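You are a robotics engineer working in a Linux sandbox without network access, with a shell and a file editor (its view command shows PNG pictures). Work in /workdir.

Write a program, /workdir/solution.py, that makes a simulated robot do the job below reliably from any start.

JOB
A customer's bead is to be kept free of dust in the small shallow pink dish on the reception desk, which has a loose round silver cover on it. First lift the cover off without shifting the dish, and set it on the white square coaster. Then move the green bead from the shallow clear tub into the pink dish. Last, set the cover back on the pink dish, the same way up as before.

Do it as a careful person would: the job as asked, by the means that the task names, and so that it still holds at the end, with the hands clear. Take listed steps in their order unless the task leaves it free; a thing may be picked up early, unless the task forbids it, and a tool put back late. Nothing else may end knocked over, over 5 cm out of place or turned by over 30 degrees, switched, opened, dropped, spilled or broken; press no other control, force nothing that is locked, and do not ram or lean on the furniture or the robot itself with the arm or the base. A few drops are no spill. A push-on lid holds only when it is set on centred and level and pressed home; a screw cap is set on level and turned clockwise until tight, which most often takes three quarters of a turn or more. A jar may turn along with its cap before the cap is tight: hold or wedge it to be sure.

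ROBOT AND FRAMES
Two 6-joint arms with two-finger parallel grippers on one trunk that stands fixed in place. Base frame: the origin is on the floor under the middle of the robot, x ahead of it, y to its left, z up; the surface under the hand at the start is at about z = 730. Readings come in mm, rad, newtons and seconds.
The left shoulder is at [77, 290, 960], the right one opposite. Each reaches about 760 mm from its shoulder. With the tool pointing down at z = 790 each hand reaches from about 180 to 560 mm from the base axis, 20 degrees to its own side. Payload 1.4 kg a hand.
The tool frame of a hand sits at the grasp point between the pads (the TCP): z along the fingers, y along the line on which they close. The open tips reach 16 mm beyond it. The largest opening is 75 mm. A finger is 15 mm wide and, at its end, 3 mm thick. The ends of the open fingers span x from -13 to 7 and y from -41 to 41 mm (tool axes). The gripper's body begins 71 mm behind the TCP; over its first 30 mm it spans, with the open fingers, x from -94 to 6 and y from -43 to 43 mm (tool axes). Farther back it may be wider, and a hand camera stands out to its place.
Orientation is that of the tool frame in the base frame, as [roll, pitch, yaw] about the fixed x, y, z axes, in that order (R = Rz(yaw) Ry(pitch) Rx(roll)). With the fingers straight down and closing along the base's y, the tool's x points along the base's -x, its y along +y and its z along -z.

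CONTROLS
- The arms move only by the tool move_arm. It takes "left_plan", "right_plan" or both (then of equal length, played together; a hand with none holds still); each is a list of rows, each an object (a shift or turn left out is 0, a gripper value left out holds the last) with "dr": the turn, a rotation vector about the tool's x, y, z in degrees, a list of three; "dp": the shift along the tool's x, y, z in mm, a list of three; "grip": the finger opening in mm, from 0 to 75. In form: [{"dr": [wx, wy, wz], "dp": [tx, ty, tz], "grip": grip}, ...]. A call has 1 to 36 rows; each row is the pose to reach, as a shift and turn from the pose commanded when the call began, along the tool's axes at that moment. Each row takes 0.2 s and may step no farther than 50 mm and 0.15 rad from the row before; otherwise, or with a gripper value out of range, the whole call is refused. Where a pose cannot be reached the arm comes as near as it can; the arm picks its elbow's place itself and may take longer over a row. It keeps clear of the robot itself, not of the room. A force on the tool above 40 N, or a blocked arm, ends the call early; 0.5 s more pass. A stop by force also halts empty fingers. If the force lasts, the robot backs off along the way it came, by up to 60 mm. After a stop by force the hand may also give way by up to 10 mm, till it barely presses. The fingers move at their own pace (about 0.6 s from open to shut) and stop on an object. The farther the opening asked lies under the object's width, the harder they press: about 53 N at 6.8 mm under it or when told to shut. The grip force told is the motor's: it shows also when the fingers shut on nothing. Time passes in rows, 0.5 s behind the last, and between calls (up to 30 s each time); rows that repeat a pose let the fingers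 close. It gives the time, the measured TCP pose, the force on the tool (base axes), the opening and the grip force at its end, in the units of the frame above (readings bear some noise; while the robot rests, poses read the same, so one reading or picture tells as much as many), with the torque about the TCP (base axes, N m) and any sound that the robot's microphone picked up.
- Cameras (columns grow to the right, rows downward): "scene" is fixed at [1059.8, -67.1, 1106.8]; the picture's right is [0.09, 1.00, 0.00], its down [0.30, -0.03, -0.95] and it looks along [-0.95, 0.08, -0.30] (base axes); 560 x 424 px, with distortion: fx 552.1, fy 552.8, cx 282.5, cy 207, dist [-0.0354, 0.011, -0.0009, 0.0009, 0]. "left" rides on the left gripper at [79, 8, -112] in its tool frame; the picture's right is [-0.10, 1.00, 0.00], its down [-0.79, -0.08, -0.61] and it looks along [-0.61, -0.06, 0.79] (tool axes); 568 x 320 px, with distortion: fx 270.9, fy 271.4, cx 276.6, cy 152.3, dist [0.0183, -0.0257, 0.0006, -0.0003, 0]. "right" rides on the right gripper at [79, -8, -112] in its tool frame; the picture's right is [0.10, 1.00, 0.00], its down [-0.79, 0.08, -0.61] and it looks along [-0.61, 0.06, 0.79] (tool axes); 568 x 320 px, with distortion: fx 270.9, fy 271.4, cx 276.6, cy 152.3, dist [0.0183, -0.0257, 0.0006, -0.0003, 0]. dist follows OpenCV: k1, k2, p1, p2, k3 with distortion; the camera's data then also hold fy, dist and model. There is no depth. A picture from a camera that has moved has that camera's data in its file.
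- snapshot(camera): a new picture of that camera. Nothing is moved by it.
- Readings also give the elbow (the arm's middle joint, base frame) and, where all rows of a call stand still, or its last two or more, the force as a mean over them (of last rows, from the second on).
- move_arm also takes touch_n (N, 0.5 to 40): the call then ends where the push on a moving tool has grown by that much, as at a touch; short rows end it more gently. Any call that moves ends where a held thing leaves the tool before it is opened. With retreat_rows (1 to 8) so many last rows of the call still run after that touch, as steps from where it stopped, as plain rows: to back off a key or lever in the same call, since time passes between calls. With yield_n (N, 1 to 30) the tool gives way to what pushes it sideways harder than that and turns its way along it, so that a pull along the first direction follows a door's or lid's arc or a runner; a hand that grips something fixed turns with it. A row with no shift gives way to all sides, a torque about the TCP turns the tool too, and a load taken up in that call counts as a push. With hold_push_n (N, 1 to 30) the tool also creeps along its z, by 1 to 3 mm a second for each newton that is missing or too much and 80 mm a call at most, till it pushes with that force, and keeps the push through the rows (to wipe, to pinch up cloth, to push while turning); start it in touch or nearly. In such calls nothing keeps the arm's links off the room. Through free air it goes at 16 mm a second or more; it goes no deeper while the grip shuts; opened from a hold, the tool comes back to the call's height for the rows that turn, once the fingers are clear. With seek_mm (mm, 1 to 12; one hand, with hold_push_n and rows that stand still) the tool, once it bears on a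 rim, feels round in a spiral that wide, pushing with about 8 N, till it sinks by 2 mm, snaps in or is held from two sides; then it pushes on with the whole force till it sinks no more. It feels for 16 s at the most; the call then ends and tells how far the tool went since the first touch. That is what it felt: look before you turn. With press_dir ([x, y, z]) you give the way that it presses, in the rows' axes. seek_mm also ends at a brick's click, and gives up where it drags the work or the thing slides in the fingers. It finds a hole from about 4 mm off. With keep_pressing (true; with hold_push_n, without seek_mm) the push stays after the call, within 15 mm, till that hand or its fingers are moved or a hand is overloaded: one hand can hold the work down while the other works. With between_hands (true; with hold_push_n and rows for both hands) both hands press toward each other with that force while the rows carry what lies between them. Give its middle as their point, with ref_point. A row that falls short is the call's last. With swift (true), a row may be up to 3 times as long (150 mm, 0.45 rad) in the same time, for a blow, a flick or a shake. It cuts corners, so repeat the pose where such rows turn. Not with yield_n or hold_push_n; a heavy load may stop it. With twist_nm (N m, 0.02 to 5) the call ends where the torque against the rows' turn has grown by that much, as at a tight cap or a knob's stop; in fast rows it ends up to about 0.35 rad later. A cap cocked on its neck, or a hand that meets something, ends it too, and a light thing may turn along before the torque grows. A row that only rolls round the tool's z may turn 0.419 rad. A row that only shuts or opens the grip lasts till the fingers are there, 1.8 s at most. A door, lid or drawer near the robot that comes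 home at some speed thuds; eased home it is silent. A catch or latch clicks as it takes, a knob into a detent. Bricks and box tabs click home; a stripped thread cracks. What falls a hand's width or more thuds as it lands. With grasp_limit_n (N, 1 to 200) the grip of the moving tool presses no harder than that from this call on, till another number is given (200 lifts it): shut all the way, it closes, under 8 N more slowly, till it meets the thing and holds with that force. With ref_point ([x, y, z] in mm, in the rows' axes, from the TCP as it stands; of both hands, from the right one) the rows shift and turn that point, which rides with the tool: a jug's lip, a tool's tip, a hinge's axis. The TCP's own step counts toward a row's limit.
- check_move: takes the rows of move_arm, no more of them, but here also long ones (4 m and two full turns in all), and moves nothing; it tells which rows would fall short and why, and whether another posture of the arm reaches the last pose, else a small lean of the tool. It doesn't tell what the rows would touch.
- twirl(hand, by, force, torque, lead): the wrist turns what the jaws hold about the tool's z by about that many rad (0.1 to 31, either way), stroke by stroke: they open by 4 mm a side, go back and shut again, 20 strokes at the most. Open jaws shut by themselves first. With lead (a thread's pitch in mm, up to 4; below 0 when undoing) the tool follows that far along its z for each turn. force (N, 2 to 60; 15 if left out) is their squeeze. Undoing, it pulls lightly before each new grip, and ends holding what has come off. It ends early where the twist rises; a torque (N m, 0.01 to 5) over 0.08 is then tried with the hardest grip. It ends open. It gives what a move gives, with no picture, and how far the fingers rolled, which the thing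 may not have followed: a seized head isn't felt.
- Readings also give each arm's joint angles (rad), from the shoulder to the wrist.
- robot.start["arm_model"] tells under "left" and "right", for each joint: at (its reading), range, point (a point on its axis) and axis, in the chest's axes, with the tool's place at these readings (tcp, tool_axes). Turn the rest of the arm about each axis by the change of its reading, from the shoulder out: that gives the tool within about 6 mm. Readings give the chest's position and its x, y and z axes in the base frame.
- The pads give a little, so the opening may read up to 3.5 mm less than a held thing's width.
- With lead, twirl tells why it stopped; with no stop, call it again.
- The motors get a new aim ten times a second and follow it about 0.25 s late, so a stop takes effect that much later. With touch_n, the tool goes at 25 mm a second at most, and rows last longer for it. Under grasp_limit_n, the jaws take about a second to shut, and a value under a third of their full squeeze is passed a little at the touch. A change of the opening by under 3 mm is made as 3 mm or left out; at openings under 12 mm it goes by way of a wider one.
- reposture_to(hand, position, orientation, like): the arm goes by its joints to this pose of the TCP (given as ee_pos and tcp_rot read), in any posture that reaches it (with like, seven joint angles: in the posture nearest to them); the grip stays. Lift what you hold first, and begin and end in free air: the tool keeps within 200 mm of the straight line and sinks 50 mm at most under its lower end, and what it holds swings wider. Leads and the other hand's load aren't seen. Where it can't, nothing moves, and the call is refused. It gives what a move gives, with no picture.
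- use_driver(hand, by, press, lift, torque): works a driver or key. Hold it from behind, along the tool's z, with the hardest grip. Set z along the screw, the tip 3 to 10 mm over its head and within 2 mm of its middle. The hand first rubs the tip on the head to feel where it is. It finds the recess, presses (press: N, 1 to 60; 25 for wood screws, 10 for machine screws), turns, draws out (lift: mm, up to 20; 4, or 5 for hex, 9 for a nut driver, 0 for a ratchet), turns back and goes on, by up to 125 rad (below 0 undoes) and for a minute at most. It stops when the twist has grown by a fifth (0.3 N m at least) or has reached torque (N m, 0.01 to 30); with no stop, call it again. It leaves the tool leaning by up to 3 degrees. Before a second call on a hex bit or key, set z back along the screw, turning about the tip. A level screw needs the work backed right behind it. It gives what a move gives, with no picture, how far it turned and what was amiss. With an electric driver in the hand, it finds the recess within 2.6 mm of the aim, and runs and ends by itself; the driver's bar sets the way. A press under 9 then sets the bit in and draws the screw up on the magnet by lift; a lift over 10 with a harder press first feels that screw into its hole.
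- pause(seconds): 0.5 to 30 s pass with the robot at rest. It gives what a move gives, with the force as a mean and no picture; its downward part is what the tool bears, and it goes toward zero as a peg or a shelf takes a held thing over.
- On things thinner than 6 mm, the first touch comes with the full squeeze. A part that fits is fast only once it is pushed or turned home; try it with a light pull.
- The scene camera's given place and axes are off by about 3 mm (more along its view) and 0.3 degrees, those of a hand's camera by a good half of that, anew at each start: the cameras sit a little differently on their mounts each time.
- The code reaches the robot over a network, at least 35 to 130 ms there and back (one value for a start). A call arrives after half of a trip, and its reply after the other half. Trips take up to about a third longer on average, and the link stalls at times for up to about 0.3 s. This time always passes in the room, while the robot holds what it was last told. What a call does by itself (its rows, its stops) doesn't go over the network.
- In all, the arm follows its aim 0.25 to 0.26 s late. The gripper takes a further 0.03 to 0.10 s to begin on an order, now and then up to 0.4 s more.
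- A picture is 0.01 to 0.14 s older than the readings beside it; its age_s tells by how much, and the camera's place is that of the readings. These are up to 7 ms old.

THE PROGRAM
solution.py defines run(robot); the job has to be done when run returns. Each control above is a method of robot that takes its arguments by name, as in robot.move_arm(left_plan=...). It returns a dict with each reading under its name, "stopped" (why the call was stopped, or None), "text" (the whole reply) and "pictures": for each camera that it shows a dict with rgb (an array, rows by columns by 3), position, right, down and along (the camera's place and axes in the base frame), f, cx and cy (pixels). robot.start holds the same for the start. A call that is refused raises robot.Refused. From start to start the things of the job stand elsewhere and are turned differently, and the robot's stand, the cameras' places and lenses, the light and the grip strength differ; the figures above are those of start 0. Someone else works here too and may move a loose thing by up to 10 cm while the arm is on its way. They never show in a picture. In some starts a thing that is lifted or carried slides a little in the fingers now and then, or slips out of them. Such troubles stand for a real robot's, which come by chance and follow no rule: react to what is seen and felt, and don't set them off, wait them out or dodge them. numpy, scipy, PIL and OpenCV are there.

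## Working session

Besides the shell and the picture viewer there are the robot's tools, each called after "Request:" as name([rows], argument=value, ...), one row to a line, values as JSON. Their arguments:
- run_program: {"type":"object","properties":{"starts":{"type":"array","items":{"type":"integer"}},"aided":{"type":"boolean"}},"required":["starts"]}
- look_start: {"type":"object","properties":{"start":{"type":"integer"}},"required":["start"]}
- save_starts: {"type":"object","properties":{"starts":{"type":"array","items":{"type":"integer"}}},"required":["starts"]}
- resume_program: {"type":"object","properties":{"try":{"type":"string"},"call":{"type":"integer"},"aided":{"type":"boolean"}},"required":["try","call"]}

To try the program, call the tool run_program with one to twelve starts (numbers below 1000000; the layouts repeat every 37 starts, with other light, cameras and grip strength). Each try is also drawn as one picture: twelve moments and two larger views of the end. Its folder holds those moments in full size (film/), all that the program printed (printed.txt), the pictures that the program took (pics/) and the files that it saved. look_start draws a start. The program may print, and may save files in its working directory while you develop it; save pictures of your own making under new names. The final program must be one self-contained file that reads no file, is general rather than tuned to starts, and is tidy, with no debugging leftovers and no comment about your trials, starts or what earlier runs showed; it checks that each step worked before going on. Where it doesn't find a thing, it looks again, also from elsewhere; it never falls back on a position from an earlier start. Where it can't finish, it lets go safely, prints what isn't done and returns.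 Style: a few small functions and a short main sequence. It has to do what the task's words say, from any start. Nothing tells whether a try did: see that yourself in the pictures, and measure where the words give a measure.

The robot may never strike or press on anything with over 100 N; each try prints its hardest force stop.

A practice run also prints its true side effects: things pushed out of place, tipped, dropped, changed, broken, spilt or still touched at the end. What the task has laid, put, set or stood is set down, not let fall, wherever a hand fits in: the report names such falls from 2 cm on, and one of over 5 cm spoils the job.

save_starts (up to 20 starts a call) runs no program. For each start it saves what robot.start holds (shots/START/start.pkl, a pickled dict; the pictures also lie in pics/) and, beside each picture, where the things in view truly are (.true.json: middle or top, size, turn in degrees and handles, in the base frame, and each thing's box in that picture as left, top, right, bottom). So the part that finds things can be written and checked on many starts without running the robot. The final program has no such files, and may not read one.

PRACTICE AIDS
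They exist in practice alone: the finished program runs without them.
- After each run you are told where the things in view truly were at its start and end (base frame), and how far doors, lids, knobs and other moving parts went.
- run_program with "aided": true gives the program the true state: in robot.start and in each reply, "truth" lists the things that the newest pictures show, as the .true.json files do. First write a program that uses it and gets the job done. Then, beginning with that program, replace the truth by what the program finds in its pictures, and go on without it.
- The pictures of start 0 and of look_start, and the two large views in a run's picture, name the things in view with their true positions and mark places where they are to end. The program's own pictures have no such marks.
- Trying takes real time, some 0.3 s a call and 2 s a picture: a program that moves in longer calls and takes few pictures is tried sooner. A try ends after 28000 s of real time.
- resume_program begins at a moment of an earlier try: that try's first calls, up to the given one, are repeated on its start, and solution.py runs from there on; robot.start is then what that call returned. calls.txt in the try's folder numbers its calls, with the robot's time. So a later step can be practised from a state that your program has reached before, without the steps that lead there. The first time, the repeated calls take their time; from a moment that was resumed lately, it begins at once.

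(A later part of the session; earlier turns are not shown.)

View /workdir/runs/024_start1429/film.png

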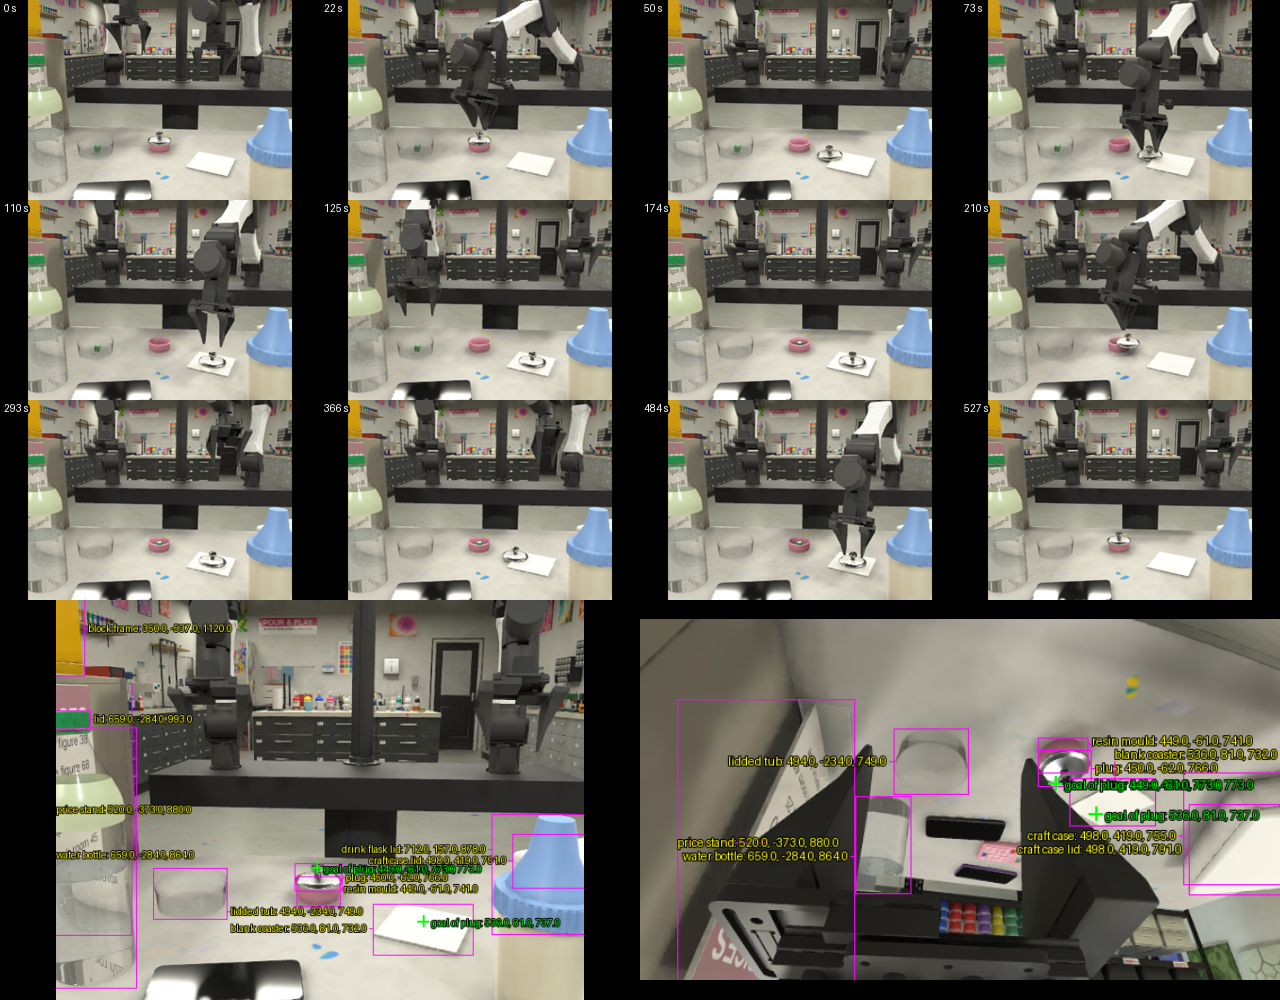

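View /workdir/dev/check024.png

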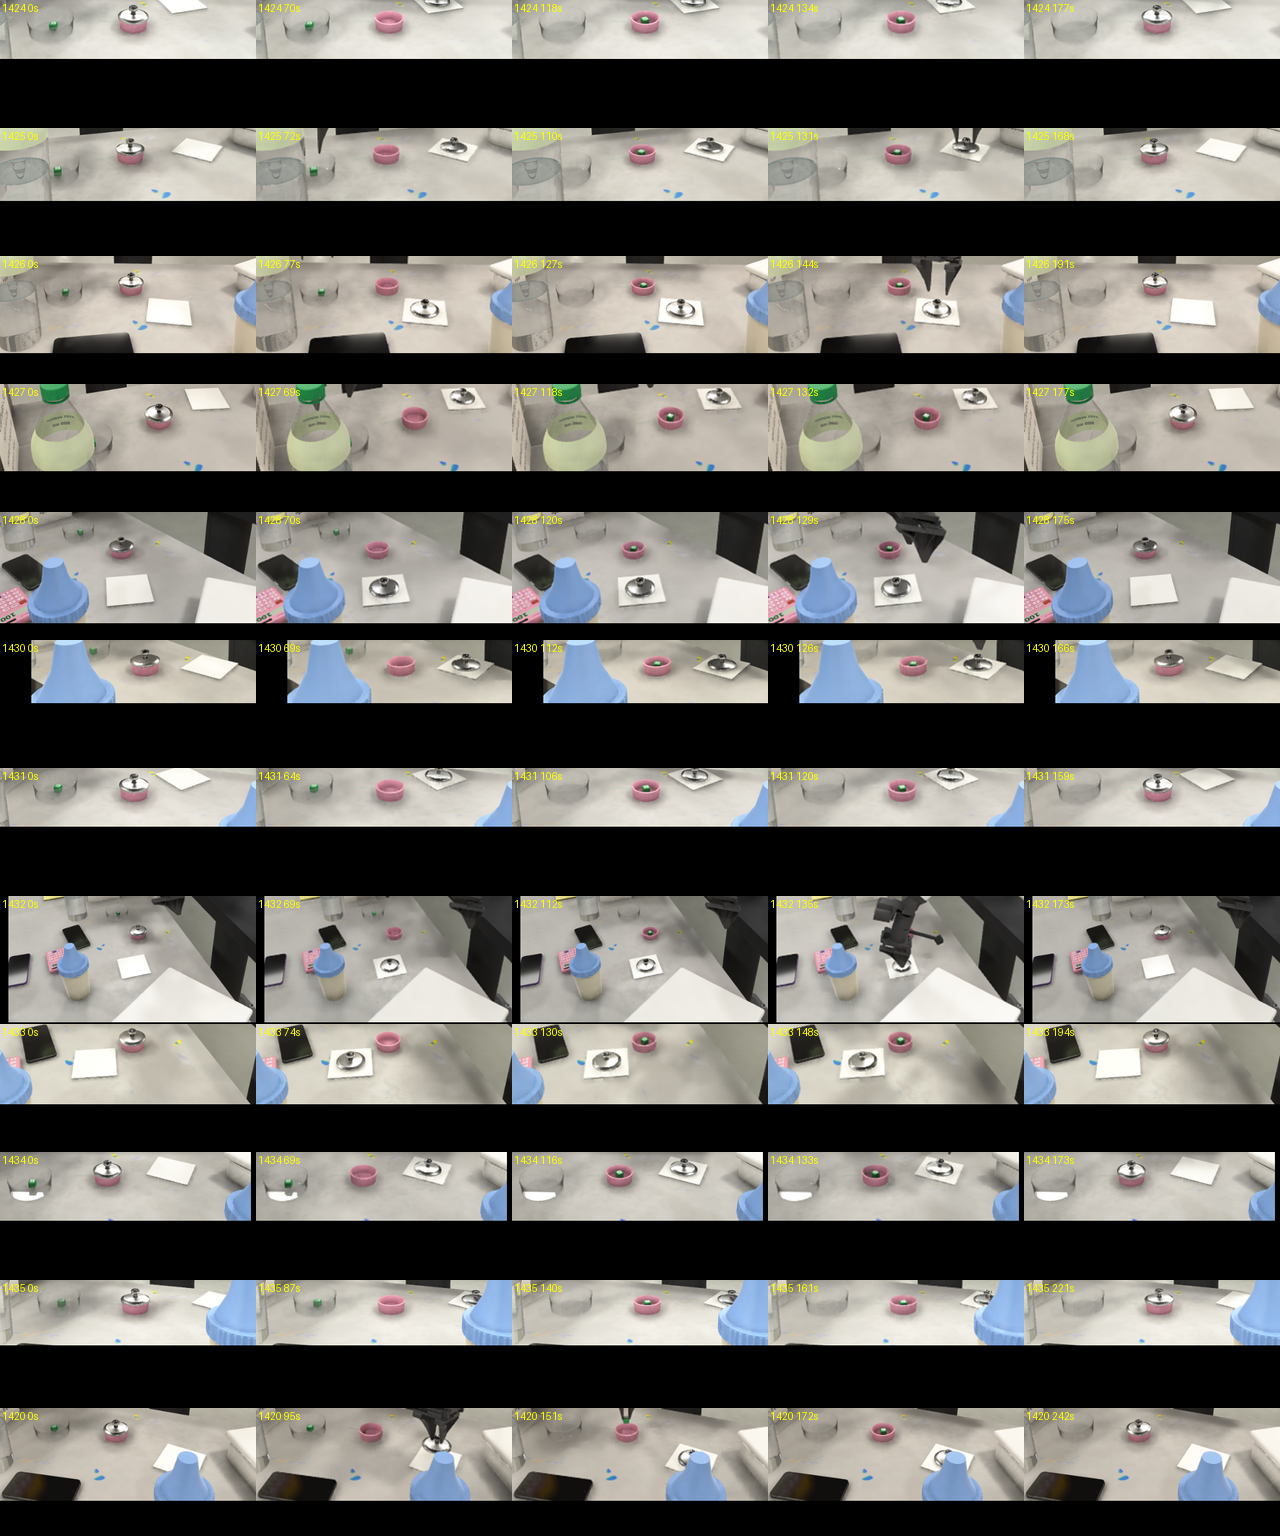

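```bash
cd /workdir && md5sum solution.py runs/024_start1435/solution.py runs/023_start1420/solution.py; grep -cE "truth|pickle|open\(|dprint|debug|aided" solution.py; tail -9 solution.py
```

```text
15a9b570257a27ec57b35565755d57e5  solution.py
15a9b570257a27ec57b35565755d57e5  runs/024_start1435/solution.py
15a9b570257a27ec57b35565755d57e5  runs/023_start1420/solution.py
0

def run(robot):
    job = Job(robot)
    job.withdraw()
    for _ in range(ROUNDS):
        left = list(dropwhile(job.attempt, STEPS))
        if not left:
            return print("Done: the bead lies in the dish and the cover is back on it.")
    print("Not done: " + ", ".join(step.words for step in left) + ".")
```

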